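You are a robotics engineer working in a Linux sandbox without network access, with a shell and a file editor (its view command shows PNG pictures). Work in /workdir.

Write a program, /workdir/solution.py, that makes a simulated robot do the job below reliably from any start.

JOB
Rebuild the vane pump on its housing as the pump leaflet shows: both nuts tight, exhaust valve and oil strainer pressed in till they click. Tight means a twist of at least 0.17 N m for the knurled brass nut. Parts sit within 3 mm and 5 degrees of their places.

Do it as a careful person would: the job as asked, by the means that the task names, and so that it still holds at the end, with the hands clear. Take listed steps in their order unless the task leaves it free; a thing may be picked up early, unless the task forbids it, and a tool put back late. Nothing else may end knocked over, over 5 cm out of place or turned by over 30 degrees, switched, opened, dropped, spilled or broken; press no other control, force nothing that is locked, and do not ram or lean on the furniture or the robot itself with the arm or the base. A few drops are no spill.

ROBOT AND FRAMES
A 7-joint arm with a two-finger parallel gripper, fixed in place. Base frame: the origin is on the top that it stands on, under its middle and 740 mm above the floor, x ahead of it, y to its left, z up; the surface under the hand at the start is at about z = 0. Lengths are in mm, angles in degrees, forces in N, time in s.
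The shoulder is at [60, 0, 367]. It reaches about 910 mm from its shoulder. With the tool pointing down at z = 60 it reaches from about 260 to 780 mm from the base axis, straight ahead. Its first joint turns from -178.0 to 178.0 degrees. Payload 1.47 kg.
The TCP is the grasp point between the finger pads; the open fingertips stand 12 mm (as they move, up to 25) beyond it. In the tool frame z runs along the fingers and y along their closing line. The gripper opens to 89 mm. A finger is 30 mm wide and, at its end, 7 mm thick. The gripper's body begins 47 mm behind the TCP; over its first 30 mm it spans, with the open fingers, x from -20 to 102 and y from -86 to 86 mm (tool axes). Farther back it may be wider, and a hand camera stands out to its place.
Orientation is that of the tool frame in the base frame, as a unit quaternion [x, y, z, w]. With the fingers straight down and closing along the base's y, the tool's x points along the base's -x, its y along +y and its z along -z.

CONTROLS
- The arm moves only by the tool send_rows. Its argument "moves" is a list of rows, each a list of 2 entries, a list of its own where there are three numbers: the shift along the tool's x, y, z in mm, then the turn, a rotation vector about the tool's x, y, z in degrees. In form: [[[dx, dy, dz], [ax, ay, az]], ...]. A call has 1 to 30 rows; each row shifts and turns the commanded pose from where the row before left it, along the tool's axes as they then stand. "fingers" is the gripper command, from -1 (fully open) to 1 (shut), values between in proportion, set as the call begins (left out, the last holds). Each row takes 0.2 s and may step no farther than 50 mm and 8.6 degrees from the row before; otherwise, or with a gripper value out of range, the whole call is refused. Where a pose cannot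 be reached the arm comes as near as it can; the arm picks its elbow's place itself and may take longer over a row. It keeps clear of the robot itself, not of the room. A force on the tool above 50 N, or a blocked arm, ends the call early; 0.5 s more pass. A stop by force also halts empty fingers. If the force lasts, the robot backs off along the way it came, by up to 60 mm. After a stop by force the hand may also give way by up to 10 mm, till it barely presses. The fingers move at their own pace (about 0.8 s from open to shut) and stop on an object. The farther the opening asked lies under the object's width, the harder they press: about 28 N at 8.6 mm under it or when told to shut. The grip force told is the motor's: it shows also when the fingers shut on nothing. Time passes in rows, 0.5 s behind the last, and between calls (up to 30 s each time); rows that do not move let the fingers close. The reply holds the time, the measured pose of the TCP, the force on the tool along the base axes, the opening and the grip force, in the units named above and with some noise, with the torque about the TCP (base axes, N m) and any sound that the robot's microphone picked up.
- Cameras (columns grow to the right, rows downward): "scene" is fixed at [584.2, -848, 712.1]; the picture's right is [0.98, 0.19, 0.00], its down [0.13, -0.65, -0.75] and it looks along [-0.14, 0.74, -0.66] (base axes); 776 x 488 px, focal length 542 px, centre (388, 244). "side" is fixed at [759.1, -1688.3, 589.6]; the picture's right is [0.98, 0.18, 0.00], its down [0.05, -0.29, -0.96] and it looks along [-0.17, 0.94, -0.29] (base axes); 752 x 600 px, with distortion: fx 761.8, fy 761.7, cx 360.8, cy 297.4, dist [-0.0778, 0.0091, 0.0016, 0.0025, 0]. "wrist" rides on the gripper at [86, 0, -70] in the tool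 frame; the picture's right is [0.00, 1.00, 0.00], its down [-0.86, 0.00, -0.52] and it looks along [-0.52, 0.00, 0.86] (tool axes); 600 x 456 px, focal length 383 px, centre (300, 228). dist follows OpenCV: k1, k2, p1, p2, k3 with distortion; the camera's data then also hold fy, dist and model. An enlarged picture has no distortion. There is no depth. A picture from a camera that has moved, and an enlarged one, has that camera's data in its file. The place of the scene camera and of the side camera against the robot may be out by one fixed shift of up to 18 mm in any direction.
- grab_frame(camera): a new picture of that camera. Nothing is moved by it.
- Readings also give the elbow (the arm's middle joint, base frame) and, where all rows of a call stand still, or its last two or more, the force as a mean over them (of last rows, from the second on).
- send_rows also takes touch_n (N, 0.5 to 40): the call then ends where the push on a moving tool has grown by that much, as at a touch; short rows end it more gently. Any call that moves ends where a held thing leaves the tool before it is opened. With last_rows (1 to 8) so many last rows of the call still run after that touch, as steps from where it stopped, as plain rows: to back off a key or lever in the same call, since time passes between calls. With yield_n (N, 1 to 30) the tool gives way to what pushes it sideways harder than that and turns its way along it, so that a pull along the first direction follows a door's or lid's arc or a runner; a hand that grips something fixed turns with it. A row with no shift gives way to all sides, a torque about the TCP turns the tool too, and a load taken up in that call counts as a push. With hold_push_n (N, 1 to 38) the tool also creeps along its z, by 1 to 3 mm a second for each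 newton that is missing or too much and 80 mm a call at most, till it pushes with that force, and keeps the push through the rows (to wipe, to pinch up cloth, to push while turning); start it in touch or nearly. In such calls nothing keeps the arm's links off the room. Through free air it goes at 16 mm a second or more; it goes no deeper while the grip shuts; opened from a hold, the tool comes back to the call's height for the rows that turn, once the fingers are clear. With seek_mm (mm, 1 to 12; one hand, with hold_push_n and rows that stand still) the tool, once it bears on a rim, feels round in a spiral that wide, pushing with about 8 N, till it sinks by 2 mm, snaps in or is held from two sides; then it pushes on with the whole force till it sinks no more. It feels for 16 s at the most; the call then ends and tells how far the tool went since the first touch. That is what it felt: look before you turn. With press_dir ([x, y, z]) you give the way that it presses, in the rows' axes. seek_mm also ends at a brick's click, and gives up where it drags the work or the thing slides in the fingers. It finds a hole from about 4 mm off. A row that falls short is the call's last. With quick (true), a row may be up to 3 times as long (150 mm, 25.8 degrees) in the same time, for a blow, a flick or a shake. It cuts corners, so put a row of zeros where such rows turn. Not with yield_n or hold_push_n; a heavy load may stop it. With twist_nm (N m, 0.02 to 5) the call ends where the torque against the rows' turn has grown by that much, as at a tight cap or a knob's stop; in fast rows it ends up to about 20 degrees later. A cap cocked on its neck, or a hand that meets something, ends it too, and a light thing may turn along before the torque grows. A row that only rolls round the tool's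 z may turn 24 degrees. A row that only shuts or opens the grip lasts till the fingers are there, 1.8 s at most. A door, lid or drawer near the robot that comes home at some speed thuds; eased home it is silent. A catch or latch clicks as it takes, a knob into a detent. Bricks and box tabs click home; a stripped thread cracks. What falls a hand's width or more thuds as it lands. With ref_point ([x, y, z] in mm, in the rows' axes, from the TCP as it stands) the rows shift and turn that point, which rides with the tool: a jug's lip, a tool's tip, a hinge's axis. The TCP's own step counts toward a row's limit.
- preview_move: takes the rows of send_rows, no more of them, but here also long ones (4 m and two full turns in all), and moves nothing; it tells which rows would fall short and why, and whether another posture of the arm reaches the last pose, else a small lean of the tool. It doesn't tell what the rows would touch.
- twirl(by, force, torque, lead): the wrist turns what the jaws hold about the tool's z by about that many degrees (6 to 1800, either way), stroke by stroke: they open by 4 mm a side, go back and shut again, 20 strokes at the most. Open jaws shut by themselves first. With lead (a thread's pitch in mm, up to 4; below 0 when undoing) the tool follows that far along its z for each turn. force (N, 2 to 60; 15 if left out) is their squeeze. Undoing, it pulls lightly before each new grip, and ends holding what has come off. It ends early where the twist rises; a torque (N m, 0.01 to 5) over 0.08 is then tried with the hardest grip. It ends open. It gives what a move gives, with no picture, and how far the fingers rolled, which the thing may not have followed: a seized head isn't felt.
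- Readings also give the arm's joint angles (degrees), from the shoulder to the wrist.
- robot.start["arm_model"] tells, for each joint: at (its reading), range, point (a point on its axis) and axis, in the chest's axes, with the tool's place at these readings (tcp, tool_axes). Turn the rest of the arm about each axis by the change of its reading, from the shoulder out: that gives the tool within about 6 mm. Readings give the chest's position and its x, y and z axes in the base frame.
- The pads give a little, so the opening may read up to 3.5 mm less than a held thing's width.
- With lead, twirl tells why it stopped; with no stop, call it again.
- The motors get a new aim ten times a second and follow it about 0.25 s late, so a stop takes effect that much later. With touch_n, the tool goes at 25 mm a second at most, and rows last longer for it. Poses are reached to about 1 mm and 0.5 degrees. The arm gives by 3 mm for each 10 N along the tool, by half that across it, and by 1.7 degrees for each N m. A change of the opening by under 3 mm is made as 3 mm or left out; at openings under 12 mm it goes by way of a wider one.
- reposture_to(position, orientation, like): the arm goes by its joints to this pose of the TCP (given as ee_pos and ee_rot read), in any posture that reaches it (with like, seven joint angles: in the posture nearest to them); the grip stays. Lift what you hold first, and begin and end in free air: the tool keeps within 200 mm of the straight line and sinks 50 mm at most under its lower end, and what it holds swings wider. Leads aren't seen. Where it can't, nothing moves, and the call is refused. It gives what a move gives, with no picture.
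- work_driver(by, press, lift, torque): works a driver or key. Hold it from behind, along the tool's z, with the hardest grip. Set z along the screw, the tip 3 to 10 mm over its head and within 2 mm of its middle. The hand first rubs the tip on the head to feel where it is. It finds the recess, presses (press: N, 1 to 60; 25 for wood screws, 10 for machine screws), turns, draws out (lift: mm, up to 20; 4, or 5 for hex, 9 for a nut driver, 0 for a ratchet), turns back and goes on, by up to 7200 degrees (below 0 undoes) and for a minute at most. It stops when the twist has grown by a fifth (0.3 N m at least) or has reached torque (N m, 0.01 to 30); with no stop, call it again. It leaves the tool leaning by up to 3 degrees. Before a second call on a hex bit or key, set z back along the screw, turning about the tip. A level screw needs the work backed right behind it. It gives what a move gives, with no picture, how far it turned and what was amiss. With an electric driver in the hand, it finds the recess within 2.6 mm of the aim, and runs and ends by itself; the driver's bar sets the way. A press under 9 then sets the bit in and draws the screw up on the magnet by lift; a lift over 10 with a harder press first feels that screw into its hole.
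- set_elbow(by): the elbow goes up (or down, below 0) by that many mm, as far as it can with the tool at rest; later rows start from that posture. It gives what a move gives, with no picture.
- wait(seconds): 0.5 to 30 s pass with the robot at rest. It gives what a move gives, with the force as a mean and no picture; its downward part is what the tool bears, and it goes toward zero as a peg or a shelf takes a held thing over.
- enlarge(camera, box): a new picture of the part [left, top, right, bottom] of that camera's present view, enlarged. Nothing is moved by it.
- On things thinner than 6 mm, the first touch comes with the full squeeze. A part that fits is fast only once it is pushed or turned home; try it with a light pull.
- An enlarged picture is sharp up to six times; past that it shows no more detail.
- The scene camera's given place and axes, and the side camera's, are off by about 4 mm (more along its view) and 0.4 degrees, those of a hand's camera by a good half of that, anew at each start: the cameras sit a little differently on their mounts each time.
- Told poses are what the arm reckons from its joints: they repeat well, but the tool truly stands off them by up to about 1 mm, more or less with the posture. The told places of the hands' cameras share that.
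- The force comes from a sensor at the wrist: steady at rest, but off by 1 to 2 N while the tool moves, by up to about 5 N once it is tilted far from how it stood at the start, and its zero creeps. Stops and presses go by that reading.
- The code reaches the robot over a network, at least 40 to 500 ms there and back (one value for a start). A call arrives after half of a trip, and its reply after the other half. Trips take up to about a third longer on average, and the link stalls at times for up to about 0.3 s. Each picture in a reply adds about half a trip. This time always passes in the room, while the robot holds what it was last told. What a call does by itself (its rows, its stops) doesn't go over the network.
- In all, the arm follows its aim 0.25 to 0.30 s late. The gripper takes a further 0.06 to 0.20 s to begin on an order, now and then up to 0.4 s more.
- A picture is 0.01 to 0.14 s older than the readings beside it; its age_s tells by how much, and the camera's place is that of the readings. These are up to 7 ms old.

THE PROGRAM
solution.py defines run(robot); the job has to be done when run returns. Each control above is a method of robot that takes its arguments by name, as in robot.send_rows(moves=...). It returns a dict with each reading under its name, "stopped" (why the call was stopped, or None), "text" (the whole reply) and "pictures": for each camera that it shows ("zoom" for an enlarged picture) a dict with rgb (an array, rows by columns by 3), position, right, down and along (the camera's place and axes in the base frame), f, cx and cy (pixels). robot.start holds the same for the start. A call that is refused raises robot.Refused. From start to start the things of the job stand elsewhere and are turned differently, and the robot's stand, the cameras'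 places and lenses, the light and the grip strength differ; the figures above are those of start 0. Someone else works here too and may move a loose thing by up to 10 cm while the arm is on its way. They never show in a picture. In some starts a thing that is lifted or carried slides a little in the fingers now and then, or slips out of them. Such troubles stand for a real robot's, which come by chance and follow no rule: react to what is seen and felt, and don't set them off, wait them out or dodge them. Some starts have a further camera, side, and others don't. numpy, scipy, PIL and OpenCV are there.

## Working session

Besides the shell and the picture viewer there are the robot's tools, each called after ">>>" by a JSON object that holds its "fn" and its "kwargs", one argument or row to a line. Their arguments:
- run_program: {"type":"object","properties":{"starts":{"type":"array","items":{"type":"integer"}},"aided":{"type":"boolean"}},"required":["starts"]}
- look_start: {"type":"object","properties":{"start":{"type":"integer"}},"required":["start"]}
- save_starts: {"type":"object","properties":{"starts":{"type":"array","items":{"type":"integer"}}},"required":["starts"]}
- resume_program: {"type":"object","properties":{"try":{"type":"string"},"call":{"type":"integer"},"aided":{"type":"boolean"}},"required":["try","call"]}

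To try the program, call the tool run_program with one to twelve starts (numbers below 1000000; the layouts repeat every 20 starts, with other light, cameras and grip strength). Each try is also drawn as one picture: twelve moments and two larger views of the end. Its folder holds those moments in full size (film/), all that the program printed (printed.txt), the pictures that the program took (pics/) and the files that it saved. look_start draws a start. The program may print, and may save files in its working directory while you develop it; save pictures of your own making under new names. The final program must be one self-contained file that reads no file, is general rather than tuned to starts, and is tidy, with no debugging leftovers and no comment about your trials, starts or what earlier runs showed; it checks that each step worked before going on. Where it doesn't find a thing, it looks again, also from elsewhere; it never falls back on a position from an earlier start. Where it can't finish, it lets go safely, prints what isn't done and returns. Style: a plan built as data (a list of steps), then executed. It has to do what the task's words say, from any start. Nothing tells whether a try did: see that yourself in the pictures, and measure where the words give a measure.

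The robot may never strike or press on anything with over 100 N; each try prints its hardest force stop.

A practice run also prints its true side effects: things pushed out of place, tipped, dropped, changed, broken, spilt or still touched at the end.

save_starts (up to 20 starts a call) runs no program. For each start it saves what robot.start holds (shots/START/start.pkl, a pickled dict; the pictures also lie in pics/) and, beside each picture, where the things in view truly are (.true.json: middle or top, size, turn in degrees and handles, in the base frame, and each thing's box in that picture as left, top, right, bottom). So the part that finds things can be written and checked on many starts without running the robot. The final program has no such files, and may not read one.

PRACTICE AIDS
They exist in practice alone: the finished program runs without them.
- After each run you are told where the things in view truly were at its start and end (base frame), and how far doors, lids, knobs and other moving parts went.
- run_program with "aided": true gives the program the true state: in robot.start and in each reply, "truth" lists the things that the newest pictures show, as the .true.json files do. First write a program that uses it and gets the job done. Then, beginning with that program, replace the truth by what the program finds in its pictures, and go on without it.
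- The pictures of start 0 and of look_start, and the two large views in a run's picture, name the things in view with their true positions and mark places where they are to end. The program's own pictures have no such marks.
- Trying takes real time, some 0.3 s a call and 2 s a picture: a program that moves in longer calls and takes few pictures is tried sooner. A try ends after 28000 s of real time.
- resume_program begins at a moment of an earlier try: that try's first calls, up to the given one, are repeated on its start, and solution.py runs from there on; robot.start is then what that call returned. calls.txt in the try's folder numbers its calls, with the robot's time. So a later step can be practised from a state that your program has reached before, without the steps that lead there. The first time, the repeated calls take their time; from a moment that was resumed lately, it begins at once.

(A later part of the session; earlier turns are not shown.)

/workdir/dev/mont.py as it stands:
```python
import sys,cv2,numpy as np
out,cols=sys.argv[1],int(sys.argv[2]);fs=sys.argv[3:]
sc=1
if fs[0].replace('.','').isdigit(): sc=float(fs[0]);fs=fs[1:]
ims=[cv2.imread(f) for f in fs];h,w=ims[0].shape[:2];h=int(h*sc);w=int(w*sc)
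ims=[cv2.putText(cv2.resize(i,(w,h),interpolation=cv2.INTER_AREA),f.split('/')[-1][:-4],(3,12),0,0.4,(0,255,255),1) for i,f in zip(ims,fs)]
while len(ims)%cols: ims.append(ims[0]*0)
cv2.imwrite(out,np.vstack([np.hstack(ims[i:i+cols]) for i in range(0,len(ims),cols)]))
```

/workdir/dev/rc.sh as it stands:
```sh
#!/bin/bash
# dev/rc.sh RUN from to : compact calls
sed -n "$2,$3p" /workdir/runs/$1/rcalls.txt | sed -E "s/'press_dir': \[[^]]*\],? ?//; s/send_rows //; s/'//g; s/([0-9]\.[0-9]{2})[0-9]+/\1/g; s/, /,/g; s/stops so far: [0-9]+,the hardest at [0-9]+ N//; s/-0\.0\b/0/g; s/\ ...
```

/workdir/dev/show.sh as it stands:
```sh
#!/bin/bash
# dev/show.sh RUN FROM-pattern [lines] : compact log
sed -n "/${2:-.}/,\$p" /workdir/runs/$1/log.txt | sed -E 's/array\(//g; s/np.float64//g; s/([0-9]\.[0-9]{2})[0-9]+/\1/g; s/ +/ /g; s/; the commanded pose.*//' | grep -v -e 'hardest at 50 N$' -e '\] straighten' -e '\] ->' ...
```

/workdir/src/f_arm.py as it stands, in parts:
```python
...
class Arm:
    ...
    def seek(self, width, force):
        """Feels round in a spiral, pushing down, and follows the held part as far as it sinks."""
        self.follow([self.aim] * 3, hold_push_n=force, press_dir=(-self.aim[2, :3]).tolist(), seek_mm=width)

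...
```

```bash
cd /workdir; for d in runs/01[3-6]_start*; do echo -n "$d: "; sed -n '/===== shaft seal/,/===== tall rotor/p' $d/log.txt | grep -E 'grasp|held|pump|lower|remedy|down' | head -9 | sed -E 's/^\[[0-9]+ [0-9]+s\]//; s/ +/ /g; s/\[ /[/g; s/grasp shaft seal 24.9 \[[^]]*\]//; s/(held \[[^]]*\]).*/\1/; s/(pump \[[^]]*\]).*/\1/; s/(lower \[[^]]*\]).*/\1/; s/(remedy [a-z_]+ [0-9.]+).*/\1/; s/(down [-0-9.]+).*/\1/' | tr '\n' ' ' | cut -c1-260; echo; done
```

```text
runs/013_start21:   pick 0.0 -30.0 place 0.0 -15.09  held [-0.15 0.02 -0.01]  pump [0.01 0.1 -0.14]  lower [0.32 -0.08 0.78]  > send_rows stopped in row 2: the held thing left the tool; the commanded pose is now the measured one  pump [-0.08 0.11 0.06] 

runs/013_start22:   pick 0.0 15.0 place 0.0 29.9  held [-0.27 0.02 -0.05]  pump [-0.22 -0.26 -0.03]  lower [0.12 0.35 51.12]  > send_rows the tool went since the first touch: [-0.5, -0.2, -51.8] | stopped in row 3: it sank and bears again, or is held from two sides; the command

runs/013_start23:   pick 0.0 -30.0 place 0.0 -14.96  held [-0.31 0.1 -0.04]  pump [-0.05 -0.13 0.03]  lower [0.21 -0.13 51.45]  > send_rows the tool went since the first touch: [-0.5, -0.1, -51.8] | stopped in row 3: it sank and bears again, or is held from two sides; the comma

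runs/013_start25:   pick 0.0 -30.0 place 0.0 -14.99  held [-0.4 0.05 -0.09]  pump [-0.16 -0.04 -0.06]  lower [0.05 -0.21 50.93]  > send_rows the tool went since the first touch: [-0.9, 1.1, -51.3] | stopped in row 3: it sank and bears again, or is held from two sides; the comma

runs/013_start32:   pick 0.0 0.0 place 0.0 14.97  held [-0.38 0.15 -0.15]  pump [0.25 -0.31 -0.09]  lower [0.13 0.4 51.19]  > send_rows the tool went since the first touch: [-0.2, 0.1, -51.4] | stopped in row 3: it sank and bears again, or is held from two sides; the commanded 

runs/013_start37:   pick 0.0 -75.0 place 0.0 -60.22  held [-0.29 -0. 0.06]  pump [0.19 0.17 -0.13]  lower [0.33 0.18 51.07]  > send_rows the tool went since the first touch: [-0.9, -0.8, -0.7] | stopped in row 3: it sank and bears again, or is held from two sides; the commanded

runs/014_start21:   pick 0.0 -30.0 place 0.0 -15.12  held [-0.74 0.06 -0.2 ]  pump [-0.1 0.28 -0.13]  lower [0.13 0.02 0.96]  pump [0.04 0. -0.04] 

runs/014_start24:   pick 0.0 -30.0 place 0.0 -15.14  held [0.03 -0.01 0.06]  pump [0.42 -0.2 0.4 ]  lower [0.1 -0.23 0.58]  pump [0.25 0.07 0.47] 

runs/014_start25:   pick 0.0 -30.0 place 0.0 -14.97  held [-0.6 0.04 -0.17]  pump [-0.04 0.11 0.06]  lower [0.25 -0.14 50.9 ]  > send_rows the tool went since the first touch: [-1.4, 0.7, -0.9] | stopped in row 3: it sank and bears again, or is held from two sides; the commande

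runs/014_start29:   pick 0.0 -30.0 place 0.0 -15.0  held [-0.67 -0.01 -0.24]  pump [0.19 0.18 0.11]  lower [0.46 0.13 50.94]  > send_rows the tool went since the first touch: [-1.4, -0.4, -50.6] | stopped in row 3: it sank and bears again, or is held from two sides; the command

runs/014_start34:   pick 0.0 -30.0 place 0.0 -15.17  held [-0.39 -0.05 -0.07]  pump [-0.01 0.19 -0.12]  lower [0.42 0.12 50.98]  > send_rows the tool went since the first touch: [-2.1, 0.5, -50.4] | stopped in row 3: it sank and bears again, or is held from two sides; the comma

runs/014_start36:   pick 0.0 -30.0 place 0.0 -15.0  > send_rows heard: thud | stopped in row 5: the held thing left the tool; the commanded pose is now the measured one  pump [0.39 0.33 -0.02]  pump [0.39 0.33 -0.02]  pump [0.04 0.2 0.05]  pump [0.04 0.2 0.05]  pump [0.34 -0.05

runs/014_start37:   pick 0.0 -75.0 place 0.0 -60.16  held [-0.15 -0.02 0.07]  pump [0.07 -0.02 -0.1 ]  lower [0.49 0.14 51.39]  > send_rows the tool went since the first touch: [-0.2, 0.1, -52.1] | stopped in row 3: it sank and bears again, or is held from two sides; the comman

runs/014_start39:   pick 0.0 -75.0 place 0.0 -59.87  held [-0.17 -0.02 0.02]  pump [-0.06 -0.06 -0.02]  lower [-0.22 0.16 -0.14]  pump [-0.28 -0.04 0.16] 

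runs/015_start21:   pick 0.0 -30.0 place 0.0 -15.18  held [-0.33 0.06 -0.03]  pump [-0.16 0.55 -0.16]  lower [0.49 0.2 46.23]  remedy worm 56.73  held [-0.01 0.01 -0.05]  remedy measure_hold 56.51  down 0.11  pump [-0.14 0.04 -0.07] 

runs/015_start24:   pick 0.0 -30.0 place 0.0 -15.17  held [0.02 -0. 0.04]  pump [0.56 -0.06 0.45]  lower [0.61 0.06 45.73]  remedy worm 56.23  held [0.08 -0. -0.19]  remedy measure_hold 56.3  down -0.4  pump [0.32 -0.04 0.49] 

runs/015_start25:   pick 0.0 -30.0 place 0.0 -14.9  held [-0.39 0.02 -0.03]  pump [-0. 0.04 -0.11]  lower [0.22 -0.37 46.24]  remedy worm 56.74  held [-0.07 -0.02 -0.01]  remedy measure_hold 56.44  down 0.24  pump [0.05 0.26 0.09] 

runs/015_start28:   pick 0.0 15.0 place 0.0 29.91  held [-0.34 -0.02 -0.03]  pump [-0.36 0.06 0.1 ]  lower [0.03 -0.19 -0.01]  down -0.01  pump [-0.13 0.27 -0.05]  pump [-0.13 0.27 -0.03] 

runs/015_start29:   pick 0.0 -30.0 place 0.0 -15.06  held [-0.28 0.07 -0.07]  pump [0.39 0.2 0.24]  lower [-0.08 0.13 -0.36]  down -0.36  pump [0.17 -0.01 0.09]  pump [0.17 -0. 0.08] 

runs/015_start34:   pick 0.0 -30.0 place 0.0 -15.17  held [-0.46 -0.04 -0.1 ]  pump [-0.1 0.23 0.05]  lower [0.31 -0.33 45.91]  remedy worm 56.41  held [-0.05 -0.04 -0.05]  remedy measure_hold 56.18  down 0.78  pump [-0.02 0.11 0.11] 

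runs/015_start36:   pick 0.0 -30.0 place 0.0 -15.04  held [-0.9 -0.08 -0.43]  pump [0.28 0.12 0.13]  lower [0.55 -0.33 46.03]  remedy worm 56.43  held [0.05 -0.05 -0.08]  remedy measure_hold 56.51  down 0.81  pump [-0.14 0.18 0.03] 

runs/015_start39:   pick 0.0 -75.0 place 0.0 -59.86  held [-0.24 -0.02 0.02]  pump [0.12 0.03 -0.06]  lower [0.65 0.21 46.12]  remedy worm 56.62  held [-0.2 -0.03 0.05]  remedy measure_hold 56.37  remedy worm 30.07  down 0.47 

runs/016_start40:   pick 0.0 -30.0 place 0.0 -15.09  held [-0.06 0.05 -0.01]  pump [0.05 -0.52 0.4 ]  lower [-0.22 0.34 0.55]  down 0.55  pump [-0.12 -0.43 0.36]  pump [-0.12 -0.43 0.35] 

runs/016_start42:   pick 0.0 15.0 place 0.0 29.75  held [-0.01 -0.01 0.11]  pump [0.13 0.12 0.14]  lower [0.03 0.32 45.77]  remedy worm 56.28  held [0.05 -0.02 -0.08]  remedy measure_hold 56.19  down -0.41  pump [0.17 -0.22 0.12] 

runs/016_start43:   pick 0.0 -30.0 place 0.0 -15.1  held [-0.33 0.2 0.02]  pump [0.18 -0.7 0.19]  lower [0.81 -0.52 45.97]  remedy worm 56.47  held [-0.13 0.18 0.05]  remedy measure_hold 56.33  down -0.27  pump [-0.11 -0.76 0.15] 

runs/016_start46:   pick 0.0 30.0 place 0.0 44.92  held [-0.48 0.08 -0.1 ]  pump [0.06 0.2 0.2 ]  lower [0.34 0.28 45.44]  remedy worm 55.94  held [0.09 -0.02 -0.17]  remedy measure_hold 56.13  down 0.43  pump [-0.05 0.15 0.34] 

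runs/016_start47:   pick 0.0 -75.0 place 0.0 -75.23  held [-0.22 0.04 -0.04]  pump [-0.31 -0.33 0.04]  lower [-0.16 -0.61 45.92]  remedy worm 56.32  held [0.06 0.02 -0.13]  remedy measure_hold 56.46  down -0.54  pump [-0.43 -0.32 0.19] 

runs/016_start50:   pick 0.0 -30.0 place 0.0 -15.08  held [0. 0.03 0.13]  pump [0.06 0. 0.14]  lower [0.52 0.42 45.54]  remedy worm 56.04  held [-0.01 0.01 -0.02]  remedy measure_hold 56.1  down 0.2  pump [0.13 -0.11 0.01] 

runs/016_start51:   pick 0.0 15.0 place 0.0 30.03  held [-0.36 0. -0.01]  pump [-0.35 -0.03 -0.09]  lower [0.3 0.3 46.2]  remedy worm 56.7  held [-0.07 -0.02 0.01]  remedy measure_hold 56.31  down -0.09  pump [-0.29 0.05 -0.06] 

runs/016_start52:   pick 0.0 0.0 place 0.0 14.99  held [0.03 0.05 -0.05]  pump [0.13 0.31 0. ]  lower [0.11 0.1 46.08]  remedy worm 56.58  held [0.15 0.02 -0.2 ]  remedy measure_hold 56.62  remedy worm 56.72  > send_rows the tool went since the first touch: [0.2, -1.2, -0.1] | 

runs/016_start53:   pick 0.0 -45.0 place 0.0 -15.1  held [-0.26 -0.03 -0.09]  pump [-0.16 -0.34 0.03]  lower [0.2 -0.3 45.88]  remedy worm 56.38  held [0.12 -0.01 -0.19]  remedy measure_hold 56.21  remedy worm 54.41  remedy seek 51.62 

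runs/016_start55:   pick 0.0 -30.0 place 0.0 -14.98  held [-0.1 -0.04 -0.07]  pump [-0.1 0.03 0.03]  lower [0.62 0.35 45.99]  remedy worm 56.49  held [0.16 -0.04 -0.23]  remedy measure_hold 56.54  down -0.16  pump [-0.12 0.06 0.13] 

runs/016_start57:   pick 0.0 -75.0 place 0.0 -60.14  held [-0.26 0.06 -0.04]  pump [0.08 0. 0.02]  lower [-0.46 0.03 -0.13]  down -0.13  pump [0.01 0.19 -0.05]  pump [0.01 0.19 -0.04] 

runs/016_start58:   pick 0.0 -30.0 place 0.0 -14.85  held [-0.43 0.08 -0.28]  pump [-0.17 -0.33 -0.01]  lower [-0.07 -0.45 44.93]  remedy worm 55.43  held [0.22 0.02 -0.3 ]  remedy measure_hold 55.83  down -0.07  pump [0.01 -0.06 0. ] 
```

```bash
cd /workdir; python3 dev/pic.py v/m.png 3 016_start52:73,85,109 016_start53:60,72,96; cat dev/pic.py | head -30
```

```text
"""pic.py out cols RUN:call[,call..] ... : montage of the zoom pictures taken at these (log) calls"""
exec(open('/workdir/dev/lib.py').read())
ims=[]
for a in sys.argv[3:]:
    r,cs=a.split(':');vs={m['call']:m for m in run_views('/workdir/runs/'+r)}
    for c in cs.split(','):
        im=cv2.resize(cv2.imread(vs[int(c)]['file']),(500,380));cv2.putText(im,f'{r} {c}',(4,16),0,.5,(0,255,255),1);ims.append(im)
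n=int(sys.argv[2]);ims+=[ims[0]*0]*(-len(ims)%n)
cv2.imwrite(sys.argv[1],np.vstack([np.hstack(ims[k:k+n]) for k in range(0,len(ims),n)]))
```

View /workdir/v/m.png

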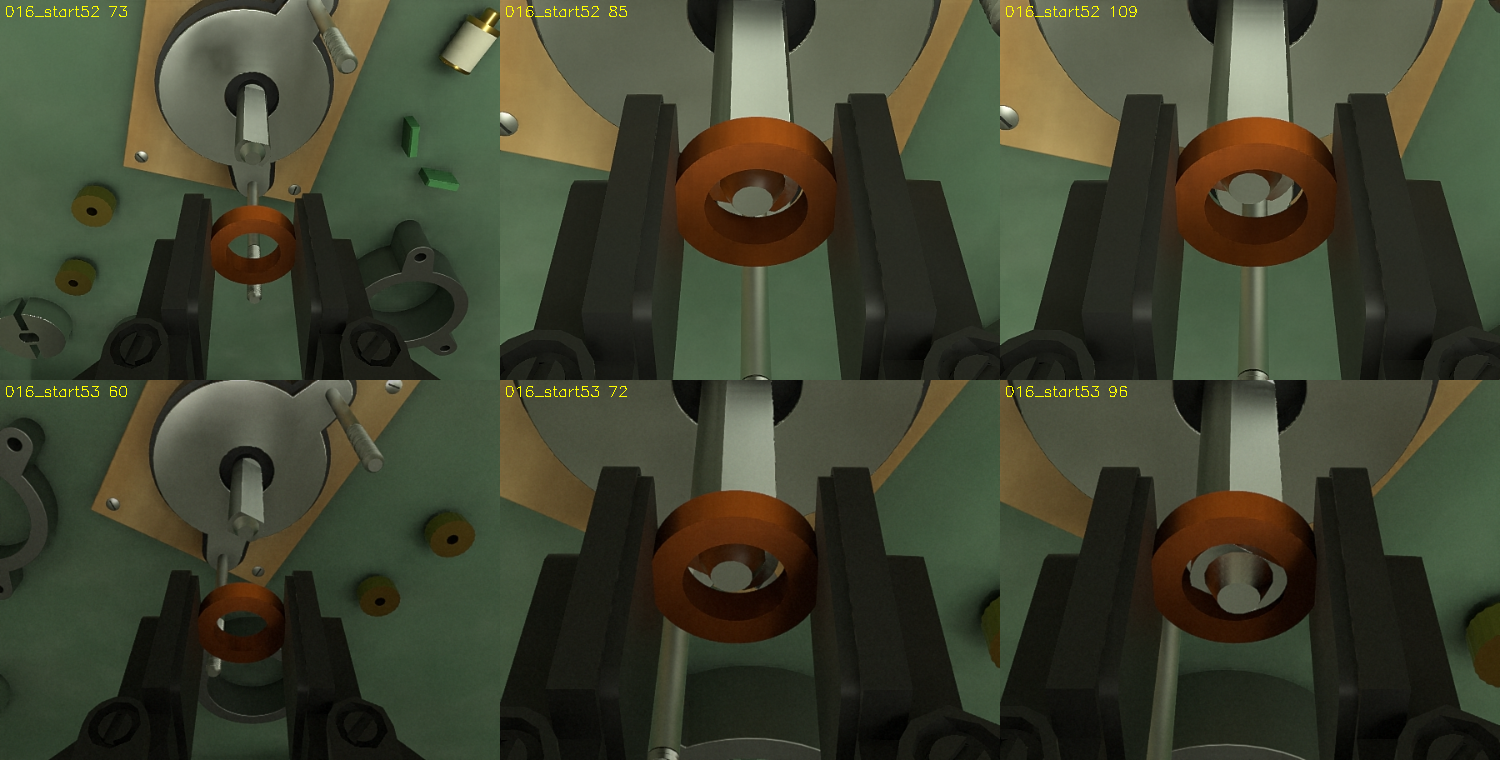

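```bash
cd /workdir; W=150 dev/rc.sh 016_start53 61 95 | sed -E 's/\[[-0-9.,]*\] *(stopped|$).*//' ; grep -h -A3 'grasp knurled' runs/016_start*/log.txt | grep gripped | awk '{printf "%s/%s ",$4,$5}'; echo;  grep -h -A3 'grasp shaft seal' runs/016_start*/log.txt | grep gripped | awk '{printf "%s/%s ",$4,$5}'
```

```text
61 {rows: 5,sum: [0.3,0.5,35,0,0,0]} [396.6,-113.2,119.7] [0.3,0,0] [-0.01,0.03,0.01] 24.4 24.3 
62 {touch_n: 3.5,rows: 30,sum: [0,-0.1,54,0,0,-0.1]} [396.8,-113.3,106.1] [0.3,0,0] [0,0.04,0] 24.4 24.7 
63 {rows: 2,sum: [0,0,1,0,0,0]} [396.8,-113.4,106.1] [-0.8,-0.1,2.8] [0.07,0.05,0] 24.4 24.7 
64 {rows: 2,sum: [-0.2,0.1,0.8,0,0,0]} [396.9,-113.4,106] [-1.7,0.3,5.5] [0.07,0.09,0.01] 24.4 25 
65 {rows: 2,sum: [-0.4,0,0.3,0,0,0]} [396.8,-113.4,106.1] [-0.1,0.6,4.6] [0.05,0.05,0] 24.4 24.7 
66 {rows: 2,sum: [-0.1,-0.1,0.5,0,0,0]} [396.8,-113.4,106.1] [0.1,0.3,4.4] [0.09,0.08,-0.01] 24.4 24.6 
67 {rows: 2,sum: [-0.1,-0.1,0.5,0,0,0]} [396.8,-113.4,106.1] [-1.1,-1.3,6.9] [0.07,0.06,0.01] 24.4 24.5 
68 {rows: 2,sum: [-0.2,0.4,0,0,0,0]} [396.9,-113.4,106] [-1,0.9,7.3] [0.05,0.08,0.01] 24.4 24.5 
69 {rows: 2,sum: [-0.3,-0.1,-0.1,0,0,0]} [396.9,-113.4,106] [-1.1,0.7,7] [0.09,0.07,0] 24.4 24.7 
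70 {rows: 2,sum: [-0.3,-0.1,0,0,0,0]} [396.9,-113.4,106.1] [0.9,-0.9,5.9] [0.02,0.08,0] 24.4 24.4 
71 {touch_n: 3.5,rows: 30,sum: [-0.1,0,44,0,0,0]} [395.9,-113.5,105.7] [0.2,-0.2,-0.1] [0.04,0.03,0.01] 24.4 24.7 [-4.2,8,-13.3,153.1,5.7,18.9,-7.9] s
72 enlarge {camera: wrist,box: [184,227,415,402]} 
73 {touch_n: 3.5,rows: 30,sum: [-0.3,0,44,0,0,0]} [395.2,-113.2,104.8] [0.7,-0.2,-0.3] [0.04,0.02,-0.01] 24.4 24.7 [-4.1,8.3,-13.4,152.8,5.3,19.3,-7.5
74 {rows: 2,sum: [0.1,0,1,0,0,0]} [395.2,-113.2,104.8] [-0.7,0,2.9] [0.07,0.04,0] 24.4 24.7 
75 {rows: 2,sum: [-0.2,0.1,0.8,0,0,0]} [395.2,-113.2,104.8] [-0.6,0,2.7] [0.06,0.06,0] 24.4 24.5 
76 {rows: 2,sum: [-0.2,0,0.9,0,0,0]} [395.2,-113.2,104.6] [0.2,0.5,4] [0.03,0.02,0] 24.4 24.7 
77 {rows: 2,sum: [0,-0.1,0.6,0,0,0]} [395.5,-113.3,103.9] [0.4,0.1,4.2] [0.06,0.04,-0.02] 24.4 24.7 
78 {rows: 2,sum: [0,0,0.6,0,0,0]} [395.5,-113.3,103.9] [0.5,0.3,4.3] [0.03,0.06,-0.03] 24.4 24.7 
79 {rows: 2,sum: [0,-0.1,0.5,0,0,0]} [395.5,-113.2,103.9] [-1,-1.4,6.7] [0.06,0.04,0.02] 24.4 24 
80 {rows: 2,sum: [-0.2,0.4,0.1,0,0,0]} [395.5,-113.3,103.9] [-0.8,0.8,7.2] [0.05,0.07,0] 24.4 25.2 
81 {rows: 2,sum: [-0.3,-0.1,0,0,0,0]} [395.5,-113.3,103.9] [-1,0.8,7] [0.06,0.04,-0.01] 24.4 24.1 
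82 {touch_n: 3.5,rows: 30,sum: [0.1,-0.1,43.9,0,0,0]} [395.9,-113.2,102.2] [3.1,-0.3,-1.1] [0.04,0.03,-0.04] 24.4 24.2 [-4.2,8.9,-13.2,152.7,5.8,18.7,
83 {hold_push_n: 4,seek_mm: 2.5,rows: 3,sum: [0,0,0,0,0,0]} [396.1,-112.6,101.1] [3.7,0.7,2.3] [0.02,-0.01,0.02] 24.4 24.5 [-4.6,9.1,-12.7,152.6,5.7,1
84 {touch_n: 3.5,rows: 30,sum: [0.1,-0.1,41.1,0,0,0]} [396,-112.6,101.1] [2.7,-0.3,-1.2] [0.04,0,0.03] 24.4 24.6 [-4.6,9,-12.7,152.7,5.4,18.6,-10] sto
85 {rows: 2,sum: [0.5,-0.1,1,0,0,0]} [395.8,-112.6,101.1] [3.4,0.2,0.6] [0.01,-0.04,0.03] 24.4 24.5 
86 {rows: 2,sum: [0.7,-0.2,1,0,0,0]} [395.8,-112.6,101.1] [0.8,0.5,4.2] [0.02,0.02,0.03] 24.4 24.5 
87 {rows: 2,sum: [0.1,-0.1,0.6,0,0,0]} [395.8,-112.6,101.1] [1,0.3,4.2] [0.04,0.04,-0.03] 24.4 24.9 
88 {rows: 2,sum: [0.1,-0.1,0.6,0,0,0]} [395.8,-112.6,101.1] [-0.3,0.7,7.5] [0.04,0.07,0.03] 24.4 24.8 
89 {rows: 2,sum: [-0.2,-0.1,-0.1,0,0,0]} [395.8,-112.6,101.1] [-0.3,1,7.2] [0.06,0.04,-0.04] 24.4 24.8 
90 {rows: 2,sum: [-0.2,-0.2,0,0,0,0]} [395.8,-112.6,101.1] [-0.1,0.9,7.3] [0.03,0.09,0.02] 24.4 25 
91 {rows: 2,sum: [-0.1,-0.2,-0.1,0,0,0]} [395.8,-112.6,101.1] [-0.3,0.7,7] [0.05,0.06,0.01] 24.4 24.6 
92 {rows: 2,sum: [-0.2,-0.1,0,0,0,0]} [395.8,-112.6,101.1] [-0.1,-1,7.2] [0.01,0.09,0.02] 24.4 25.1 
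93 {touch_n: 3.5,rows: 30,sum: [0.1,-0.2,41.1,0,0,0]} [395.9,-112.6,101] [3,0,-1] [-0.01,0,0.01] 24.4 24.9 
94 {hold_push_n: 4,seek_mm: 4,rows: 3,sum: [0,0,0,0,0,0]} [395.7,-112.1,100.8] [1,-0.7,0.3] [-0.02,0.02,0] 24.4 24.3 
95 {touch_n: 3.5,rows: 30,sum: [0.3,-0.4,40.8,0,0,0]} [395.7,-112.1,100.8] [0.5,-0.3,0.1] [0.02,-0.02,-0.05] 24.4 24.5 [-4.3,9.1,-12.9,152.6,4.5,18.9,
24.9/24.8 24.4/24.8 24.3/24.4 24.0/27.4 24.3/22.8 24.0/22.7 24.3/27.4 24.8/23.5 24.4/22.1 24.8/24.9 24.4/24.8 24.7/24.8 24.5/24.3 24.3/22.8 24.9/23.6 
24.4/24.0 24.0/22.5 24.8/23.1 24.8/24.1 24.8/25.3 24.1/23.4 24.0/22.7 24.0/24.2 24.4/25.2 24.0/24.4 24.0/23.7 23.9/23.4 
```

```bash
cd /workdir; dev/show.sh 016_start52 'does not go in' 26; W=170 dev/rc.sh 016_start52 126 134;  for d in runs/01[56]_start*; do awk '/=====/{k=$4" "$5; r=""} /remedy/{r=r" "$4} /  down/{print k":"r; r=""}' $d/log.txt; done | sort | uniq -c
```

```text
[110 244s] TROUBLE the shaft seal does not go in
[115 250s] held [ 0.05 0.01 -0.04] [ 0. -0. 0.] 0.95
[117 256s] lower [0.3 0.05 6.44] [ 0.1 -0.3 0.2] True
[122 262s] saw shaft seal [461.93 -90.32 2.85] 0 0.0 0.98
[123 262s] pump [-0.43 0.55 0.09] -0.01 0.95
[123 262s] sight 0 [0. 0. 0. 0. 0. 0.] 0.0 0.0
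[123 262s] pump [-0.43 0.55 0.09] -0.01 0.95
[123 262s] sight 5.2 [0. 0. 0. 0. 0. 0.] 0.0 0.0
[126 268s] pump [-0.02 0.06 0.14] -0.01 0.91
[126 268s] sight 0 [-0.08 -0.67 -0.01 0. 0. 0. ] 0.4 0.0
[126 268s] pump [-0.02 0.06 0.13] -0.01 0.91
[126 268s] sight 5.2 [ 0.66 -0.79 -0.01 0. 0. -0. ] 0.41 0.0
[129 275s] pump [-0.13 0.36 0.5 ] -0.01 0.81
[129 275s] sight 0 [ 0.39 0.52 -0. 0. 0. -0. ] 0.38 0.0
[129 275s] pump [-0.13 0.35 0.48] -0.01 0.8
[129 275s] sight 5.2 [ 0.52 0.25 -0. 0. 0. 0. ] 0.47 0.0
[129 275s] pump [-0.13 0.36 0.5 ] -0.01 0.81
[129 275s] sight 2.0 [ 0.42 -0.05 0.01 0. 0. 0. ] 0.48 0.0
[129 275s] pump [-0.13 0.35 0.48] -0.01 0.8
[129 275s] sight 4.0 [ 0.56 0.9 -0.02 0. 0. 0. ] 0.45 0.0
[129 275s] pump [-0.13 0.36 0.49] -0.0 0.81
[129 275s] sight 6.0 [ 0.53 0.61 -0.01 0. 0. 0. ] 0.45 0.0
[129 275s] pump [-0.13 0.36 0.49] -0.01 0.81
[129 275s] sight 8.0 [ 0.62 1.49 -0.03 0. 0. -0. ] 0.44 0.0
[129 275s] pump [-0.13 0.36 0.49] -0.01 0.81
[129 275s] sight 10.0 [-0.07 -0.69 0.02 0. 0. -0. ] 0.32 0.0
126 enlarge {camera: wrist,box: [195,65,406,225]} 
127 preview_move {rows: 22,sum: [-0.7,-11,0.1,-12.8,0,-159.7]} every row is in reach
128 {rows: 24,sum: [-0.7,-11,0.1,-12.8,0,-159.7]} [411.7,108.2,168.5] [0.4,-0.2,0.3] [0.04,0.05,-0.03] 35.2 0.1 [30.6,0.5,-10.2,145.2,-12.3,39.4,-49.6] 
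129 enlarge {camera: wrist,box: [194,66,405,226]} 
130 preview_move {rows: 22,sum: [38.2,191.8,-20.6,16.5,0,159.2]} every row is in reach
131 {rows: 24,sum: [38.2,191.8,-20.6,16.5,0,159.2]} [466.6,-121.5,185.9] [0.2,-0.1,0.8] [0.02,0.02,-0.02] 35.2 0.1 [17.2,9.3,-37.3,132.5,18.7,46.2,46.2] 
132 reposture_to {position: [466.78,-122.01,186.08],like: [-20.93,7.44,1.21,132.74,10.87,44.83,52.18],orientation: [0.76,-0.64,-0.06,-0.05]} [466.7,-121.9,186.2] [0.2,-0.
133 enlarge {camera: wrist,box: [209,77,390,215]} 
134 preview_move {rows: 11,sum: [-17.4,-12.1,162.7,-4.5,7.2,-64.9]} every row is in reach
     34 brown vane:
      1 brown vane: worm
     12 end cover:
      2 end cover: worm
      4 exhaust valve:
      4 exhaust valve: worm measure_hold worm
      4 exhaust valve: worm measure_hold worm seek
      2 exhaust valve: worm measure_hold worm seek worm seek
     30 green vane:
     11 knurled nut:
     14 knurled nut: worm
      3 knurled nut: worm measure_hold
     10 middle plate:
      6 middle plate: worm
      1 middle plate: worm measure_hold worm
     10 oil strainer:
      2 oil strainer: worm
      2 oil strainer: worm measure_hold
      4 shaft seal:
     13 shaft seal: worm measure_hold
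      1 shaft seal: worm measure_hold worm
      2 shaft seal: worm measure_hold worm seek worm seek measure_hold
     15 short ring:
      1 short ring: worm
      9 short rotor:
      4 short rotor: worm
      1 short rotor: worm measure_hold
      2 short rotor: worm measure_hold worm seek
     13 tall ring:
      5 tall ring: worm
     10 tall rotor:
      2 tall rotor: worm
      1 tall rotor: worm measure_hold
      1 tall rotor: worm measure_hold worm
      2 tall rotor: worm measure_hold worm seek
      2 tall rotor: worm measure_hold worm seek worm
     10 washer :
     15 washer : worm
      3 washer : worm measure_hold
```

```bash
cd /workdir; dev/show.sh 016_start52 'does not go in' 400 | grep -v -e sight -e '] pump' | head -30; for d in runs/01[56]_start*; do if sed -n '/===== exhaust/,$p' $d/log.txt | grep -q 'remedy seek'; then echo $d; fi; done; dev/show.sh 016_start51 '===== exhaust' 400 | grep -v -e sight -e '] pump' -e 'worm \[' -e saw | head -70
```

```text
[110 244s] TROUBLE the shaft seal does not go in
[115 250s] held [ 0.05 0.01 -0.04] [ 0. -0. 0.] 0.95
[117 256s] lower [0.3 0.05 6.44] [ 0.1 -0.3 0.2] True
[122 262s] saw shaft seal [461.93 -90.32 2.85] 0 0.0 0.98
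[129 275s] fetch True
[133 286s] verify shaft seal [462.1 -90.12 2.91] 0 0.0 0.98 True
[133 286s] saw shaft seal [462.1 -90.12 2.91] 0 0.0 1.98
[135 291s] grasp shaft seal 24.9 [ 0. 0. 21.33] pick 0.0 -15.0 place 0.0 14.99
[136 291s] hover [462.31 -90.13 2.92] [ 0.21 -0.01 0.01] 1.0
[139 297s] alight 25.31 [-0.3 0.2 0.1]
[140 298s] alight 25.31 [0. 0.3 0.2]
[141 300s] alight 25.21 [-0.9 0.5 2.7]
[142 302s] gripped 18.0 8.7 [-1.2 -0.4 3.1] err [ 0.51 0.4 -0.09]
[143 303s] TROUBLE the fingers did not close on the shaft seal as they should
[145 307s] fetch False
[148 310s] saw shaft seal [461.82 -90.17 2.85] 0 0.0 0.97
[151 315s] verify shaft seal [462.18 -90.02 2.85] 0 0.0 0.97 True
[151 315s] saw shaft seal [462.18 -90.02 2.85] 0 0.0 1.97
[153 320s] grasp shaft seal 24.9 [ 0. 0. 21.39] pick 0.0 -15.0 place 0.0 14.99
[154 320s] hover [461.98 -89.67 2.87] [-0.2 0.35 0.01] 0.99
[157 325s] alight 25.25 [-0.1 0. -0.3]
[158 327s] alight 25.25 [ 0. 0. -0.2]
[159 328s] alight 24.95 [-0.4 0.6 2. ]
[160 330s] gripped 18.0 8.2 [-0.8 0.3 3.8] err [ 0.37 0.33 -0.15]
[161 332s] TROUBLE the fingers did not close on the shaft seal as they should
[163 336s] fetch False
[166 339s] saw shaft seal [462.05 -90.09 2.85] 0 0.0 0.98
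[169 343s] verify shaft seal [462.23 -89.5 2.87] 0 0.0 0.97 True
[169 343s] saw shaft seal [462.23 -89.5 2.87] 0 0.0 1.97
[171 349s] grasp shaft seal 24.9 [ 0. 0. 21.37] pick 0.0 15.0 place 0.0 14.99
runs/015_start29
runs/015_start36
runs/016_start42
runs/016_start50
runs/016_start51
[515 1312s] ===== exhaust valve
[516 1314s] fetch False
[519 1317s] verify exhaust valve [516.61 105.39 8.65] 2 0.0 0.92 True
[520 1317s] restage 2 [1]
[523 1332s] grasp exhaust valve 12 [-7. 0. 19.23] pick 0.0 133.42 place 63.7 -20.0
[524 1332s] hover [517.14 105.05 8.65] [ 0.53 -0.34 -0. ] 0.92
[527 1339s] gripped 11.3 24.6 [-0.4 0.1 0.3] err [ 0.38 -0.21 -0.39]
[531 1348s] held [-0.25 0.01 -0.1 ] [ 0. 0. -0.01] 0.18
[531 1348s] slid? [ 1.99 -0. -0.93] [-0. 7.61 0.06] 0.38
[533 1352s] lower [-0.11 0.26 7.19] [0.2 0.1 0.7] True
[542 1367s] verify exhaust valve [532.04 21.85 10.29] 1 0.0 0.8 True
[544 1377s] grasp exhaust valve 12 [ 0. 0. 18.92] pick 24.0 -36.07 place 18.3 -44.91
[545 1377s] hover [531.42 22.45 10.29] [-0.62 0.6 -0. ] 0.93
[548 1384s] gripped 11.3 23.9 [-0.1 -0.2 0.1] err [0.3 0.55 0.52]
[552 1391s] held [0.59 0.01 0.27] [ 0. -0.01 0.01] 0.49
[552 1391s] slid? [-0.55 0.01 1.73] [ 0. -0.63 0.04] 0.8
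[554 1395s] lower [-0.01 0.14 5.43] [0. 0.8 0.2] True
[557 1399s] remedy worm 7.01 [-0.5 -0.4 3.5]
[559 1400s] held [-0.21 0. 0.05] [-0. -0.01 -0.02] 0.92
[559 1400s] remedy measure_hold 7.0 [-0.3 -0.2 2.1]
[568 1410s] remedy worm 6.41 [-0.1 -0.7 6.2]
[570 1418s] > send_rows the tool went since the first touch: [-0.6, -0.8, 1.1] | stopped in row 3: it sank and bears again, or is held from two sides
[570 1418s] remedy seek 8.0 [0.5 0.4 1.9]
[579 1428s] remedy worm 6.52 [-0.5 -0.6 6.8]
[581 1446s] > send_rows the tool went since the first touch: [3.1, -3.9, 0.2]
[581 1446s] remedy seek 7.35 [2.4 3.5 6. ]
[582 1448s] down 1.26 [ 2.84 -4.14 1.44] [-0.6 0.5 2.8]
[583 1449s] bear [ 0.1 0.1 -0.4] [-0.07 0.06 -2.5 ] [-2. -1. 7.5] 11.5
[584 1450s] bear [-0.2 0. -1.7] [-0.36 -0.11 -5. ] [-3. -2.2 10.4] 11.5
[585 1452s] bear [-0.1 0. -2.1] [-0.62 -0.37 -7.5 ] [-3. -2.8 14.2] 11.5
[586 1454s] bear [ 0.3 0.1 -2.5] [ -0.93 -0.71 -10. ] [-3. -3.3 17.8] 11.5
[587 1455s] bear [ 0.5 0.1 -2.9] [ -1.44 -1.16 -12.5 ] [-2.1 -4.8 22. ] 11.5
[588 1456s] bear [ 0.7 0.1 -3.3] [ -1.94 -1.78 -15. ] [-2. -5. 25.5] 11.5
[589 1458s] bear [ 0.8 0. -3.6] [ -2.53 -2.43 -17.5 ] [-4.9 -6.3 32.7] 11.5
[590 1459s] bear [ 0.6 -0.1 -3.7] [ -3.52 -3.19 -19.99] [-2.8 -6.4 35.6] 11.5
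[591 1461s] bear [ 0.6 -0.2 -4. ] [ -4.16 -3.91 -21.83] [-4.1 -6.1 37.8] 11.5
[592 1462s] bear [ 0.5 -0.3 -4.1] [ -4.95 -4.54 -23.2 ] [-4.4 -6.3 41.8] 11.5
[592 1462s] push 1.83 [-4.4 -6.3 41.8] 11.5 False
[601 1478s] bear [0.9 0.3 0.1] [-0.01 -0.05 -2.5 ] [-0.6 -0.9 5.5] 0.0
[602 1480s] bear [1.2 0.2 0. ] [-0.53 -0.31 -5. ] [-0.5 -1.1 8.9] 0.0
[603 1481s] bear [ 1.6 0.8 -0.4] [-1.19 -0.54 -7.5 ] [ 0.1 -1.6 12.5] 0.0
[604 1483s] bear [ 2. 0.9 -0.6] [ -1.98 -1.13 -10. ] [ 0.9 -1.6 17.2] 0.0
[605 1484s] bear [ 2.1 0.9 -0.8] [ -2.87 -1.77 -12.5 ] [ 0.6 -1.8 20.6] 0.0
[606 1486s] bear [ 2.4 0.6 -1.1] [ -3.85 -2.44 -15. ] [ 0.8 -1.4 23.9] 0.0
[607 1487s] bear [ 2.5 0.7 -1.2] [ -4.96 -2.91 -17.5 ] [ 2.1 -1.7 27.1] 0.0
[608 1489s] bear [ 3.1 1.4 -1.1] [ -5.95 -3.46 -20. ] [ 1.6 -1.5 32.3] 0.0
[609 1490s] bear [ 3.1 1.2 -1.2] [ -7.31 -4.34 -22.5 ] [ 1.8 -1.9 35.7] 0.0
[610 1492s] bear [ 2.7 0.6 -1.5] [ -8.65 -5.17 -24.33] [ 2.9 -2.8 38.7] 0.0
[611 1493s] bear [ 2.5 0.5 -1.6] [ -9.65 -5.8 -25.49] [ 1.6 -3.2 42.1] 0.0
[611 1493s] press 110.07 [ 1.6 -3.2 42.1] False
[611 1493s] TROUBLE the exhaust valve does not click
[621 1507s] fetch True
[633 1520s] noway [116.53 289.57 296.82] ([-3.08, 8.46, 0. ]), 20.00) [ 74.73 -28.91 -0.94 148.07 7.49 66.3 50.49] [ 45.6 50.9 14.3 47.1 -19.2 87.1 -63.4]
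[633 1520s] noway [122.1 258. 296.82] ([ 0., 9., -0.]), -1.40e-14) [ 71.09 -38.13 -1.33 154.82 8.33 66.61 66.54] [ 45.6 50.9 14.3 47.1 -19.2 87.1 -63.4]
[633 1520s] noway [100.5 317.33 296.82] ([-5.79, 6.89, 0. ]), 40.0) [ 79.53 -21.86 -0.55 142.43 5.97 66.51 36.26] [ 45.6 50.9 14.3 47.1 -19.2 87.1 -63.4]
[656 1558s] noway [363.5 240. 296.82] ([ 0., -9., 0.]), 180.0) [ 40.09 -18.85 0.91 143.01 -7.45 49.14 -134.41] [ 30. 49.3 -12.3 52.2 3.4 72.6 -138.6]
[662 1567s] verify exhaust valve [385.49 268.47 100.26] 1 0.0 0.76 True
[663 1567s] restage 1 [1]
[666 1589s] grasp exhaust valve 22.32 [ 4. 0. 17.96] pick 0.0 -42.0 place 0.0 18.0
[667 1589s] hover [384.95 269.12 100.25] [-0.54 0.65 -0. ] 0.8
[670 1596s] gripped 21.6 23.2 [-0.5 -0.3 0.5] err [-0.61 0.61 0.19]
[674 1602s] held [-0.47 0.04 -0.06] [-0. 0.01 0.13] 0.75
[674 1602s] slid? [-0.61 0.01 0. ] [-0.01 2.31 -0.05] 0.8
[676 1607s] lower [0.09 0.86 2.76] [-0.3 0.2 0.6] True
[685 1619s] verify exhaust valve [456.83 113.91 10.26] 1 0.0 0.83 True
[689 1634s] grasp exhaust valve 12 [ 0. 0. 18.92] pick 40.0 127.22 place 2.3 -44.91
[690 1634s] hover [456.93 113.95 10.26] [ 0.1 0.04 -0. ] 0.9
[693 1642s] gripped 11.3 23.1 [-0.3 0.1 0.5] err [ 0.66 -0.08 0.13]
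[698 1653s] held [-0.24 -0.01 0.03] [-0. -0. 0.] 0.49
[698 1653s] slid? [-0.37 0.03 0.38] [ 0. -4.64 0.03] 0.84
```

```bash
cd /workdir; ls dev; cat dev/build.py; sed -n '105,125p' runs/016_start52/calls.txt | cut -c1-120; wc -l runs/016_start52/calls.txt runs/016_start52/rcalls.txt
```

```text
align.py
base.py
build.py
ed.py
fitdims.py
hooks.py
i_work_pecks.py
lib.py
measure.py
mont.py
pic.py
rc.sh
rect.py
resume.sh
show.sh
slides.py
t_look.py
t_plan.py
t_scene.py
t_sight.py
t_spot.py
t_spot0.py
t_why.py
import glob,sys,re
s=''.join(open(f).read() for f in sorted(glob.glob('/workdir/src/[a-z]_*.py')))
if 'final' in sys.argv: s=''.join(l for l in s.splitlines(True) if not re.match(r'\s*note\(',l))
else:
    s+=open('/workdir/dev/hooks.py').read()
    for f in sys.argv[1:]: s+=open(f).read()
open('/workdir/solution.py','w').write(s.rstrip()+'\n');compile(s,'solution.py','exec');print(len(s.splitlines()),'lines')
105 232.9 s send_rows
106 234.3 s send_rows
107 240.4 s send_rows
108 241.7 s send_rows
109 242.0 s enlarge
110 243.5 s send_rows
111 246.8 s send_rows
112 247.1 s grab_frame
113 247.6 s preview_move
114 250.4 s send_rows
115 250.7 s enlarge
116 252.7 s send_rows
117 255.5 s send_rows
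118 257.1 s send_rows
119 258.9 s send_rows
120 259.2 s preview_move
121 261.5 s send_rows
122 261.8 s enlarge
123 262.9 s enlarge
124 263.4 s preview_move
125 268.1 s send_rows
  326 runs/016_start52/calls.txt
  326 runs/016_start52/rcalls.txt
  652 total
```

```bash
cd /workdir
cat dev/resume.sh; cat > solution.py <<'E'
import numpy as np
def run(robot):
    z=[[0,0,0],[0,0,0]]
    def p(t,r): print(t,r['ee_pos'],r['wrist_force'],r['opening'],r['grasp_force'],r['stopped'])
    p('start',robot.start)
    robot.enlarge(camera='wrist',box=[184,227,415,402])
    for w in (11,5,0):
        p(w,robot.send_rows(moves=[z]*8,fingers=1-2*w/88.9))
    robot.enlarge(camera='wrist',box=[184,227,415,402])
    p('lift',robot.send_rows(moves=[[[0,0,-2],[0,0,0]]]*8+[z]*3))
    robot.enlarge(camera='wrist',box=[184,227,415,402])
E
```

```text
#!/bin/bash
# dev/resume.sh RUN CALL : builds a solution.py that goes on from the state saved at that call
cat > /tmp/resume.py <<E
_S['resume']=1
def _run(robot):
    d='/workdir/runs/$1/';st=_pickle.load(open(d+'states.pkl','rb'))[$2];now=robot.start
    robot.start=_pickle.load(open(d+'start.pkl','rb'));_pickle.dump(robot.start,open('start.pkl','wb'));_S['n']=$2
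    plan=make_plan();f=Fitter(robot,[s.kind for s in plan]);K={s.kind.name:s.kind for s in plan};b=f.bench
    f.arm.bias=st['bias'];f.arm.pictures=4;f.arm.take_in(robot.wait(seconds=.5))
    f.eyes.wrist.error,f.eyes.scene.error=st['error'],st['serror'];b.pump,b.tray,b.leaflet=st['pump'],st['tray'],st['leaflet'];f.finder.promise=np.float64(st['promise'])
    b.fence=Fence(np.eye(3));vars(b.fence).update(st['fence']);b.posts=st['posts']
    import glob,json
    fs=dict(zip([m['call'] for m in _pickle.load(open(d+'views.pkl','rb'))],sorted(glob.glob(d+'pics/*_zoom.png'),key=lambda f:int(f.split('/')[-1].split('_')[0]))))
    def vw(c):
        p=json.load(open(fs[c][:-4]+'.json'));p['rgb']=cv2.imread(fs[c])[:,:,::-1].copy();return View(p,f.eyes.wrist)
    b.loose=[Part(K[n],x,q,vw(c),su) for n,x,q,c,su in st['loose']];b.fitted=[Part(K[n],x,q) for n,x,q in st['fitted']]
    execute(f,plan[len(b.fitted):${3:-99}])
E
python3 /workdir/dev/build.py /tmp/resume.py
```

>>> {"fn": "resume_program", "kwargs": {
  "try": "016_start52",
  "call": 142,
  "aided": true
}}

```text
start 52: the program ran to its end; ended at 314 s after 7 calls; force stops 0; side effects: vp seal is still touched; picture: runs/017_start52/film.png
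truly, at the start (base frame, mm): orange shaft seal middle [596.0, 16.0, 23.0], turned -14.0 degrees; tall slotted rotor middle [167.0, 124.0, 13.0], turned -7.0 degrees; tall stator ring middle [276.0, -48.0, 13.0], turned 37.0 degrees; tall brown vane middle [596.0, 76.0, 25.0], turned 76.0 degrees; tall brown vane middle [634.0, 66.0, 25.0], turned 76.0 degrees; short slotted rotor middle [165.0, 210.0, 8.0], turned 19.0 degrees; short stator ring middle [57.0, 280.0, 8.0], turned -101.0 degrees; short green vane middle [375.0, -28.0, 8.0], turned 92.0 degrees; short green vane middle [398.0, 2.0, 8.0], turned -160.0 degrees; flat middle plate middle [724.0, 196.0, 15.0], turned -8.0 degrees; black end cover middle [556.0, 228.0, 11.0], turned 2.0 degrees; small steel washer middle [664.0, -1.0, 21.0], turned -14.0 degrees; small steel washer middle [723.0, -15.0, 21.0], turned -14.0 degrees; knurled brass nut middle [234.0, 181.0, 8.0], turned 171.0 degrees; knurled brass nut middle [302.0, 173.0, 8.0], turned -46.0 degrees; red exhaust valve middle [516.0, 50.0, 9.0], turned 140.0 degrees
truly, at the end (base frame, mm): orange shaft seal middle [462.0, -90.0, 17.0], turned 0.0 degrees; tall slotted rotor middle [167.0, 124.0, 13.0], turned -7.0 degrees; tall stator ring middle [276.0, -48.0, 13.0], turned 37.0 degrees; tall brown vane middle [596.0, 76.0, 25.0], turned 76.0 degrees; tall brown vane middle [634.0, 66.0, 25.0], turned 76.0 degrees; short slotted rotor middle [165.0, 210.0, 8.0], turned 19.0 degrees; short stator ring middle [57.0, 280.0, 8.0], turned -101.0 degrees; short green vane middle [375.0, -28.0, 8.0], turned 92.0 degrees; short green vane middle [398.0, 2.0, 8.0], turned -160.0 degrees; flat middle plate middle [724.0, 196.0, 15.0], turned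 -8.0 degrees; black end cover middle [556.0, 228.0, 11.0], turned 2.0 degrees; small steel washer middle [664.0, -1.0, 21.0], turned -14.0 degrees; small steel washer middle [723.0, -15.0, 21.0], turned -14.0 degrees; knurled brass nut middle [234.0, 181.0, 8.0], turned 171.0 degrees; knurled brass nut middle [302.0, 173.0, 8.0], turned -46.0 degrees; red exhaust valve middle [516.0, 50.0, 9.0], turned 140.0 degrees
start [461.9, -90.1, 25.5] [-1.1, -0.7, 3.9] 18.0 8.3 None
11 [462.0, -90.1, 25.5] [-0.9, -0.7, 4.1] 16.0 15.1 None
5 [462.2, -89.7, 25.5] [-0.8, -0.7, 4.1] 14.5 25.5 None
0 [462.2, -89.7, 25.5] [-0.9, -0.8, 4.0] 14.5 25.6 None
lift [462.0, -90.3, 39.4] [0.3, -0.3, 0.2] 14.5 25.7 None
```

```bash
cd /workdir; python3 dev/mont.py v/m.png 3 $(ls runs/017_start52/pics/*zoom.png | tail -3)
```

```text
(no output)
```

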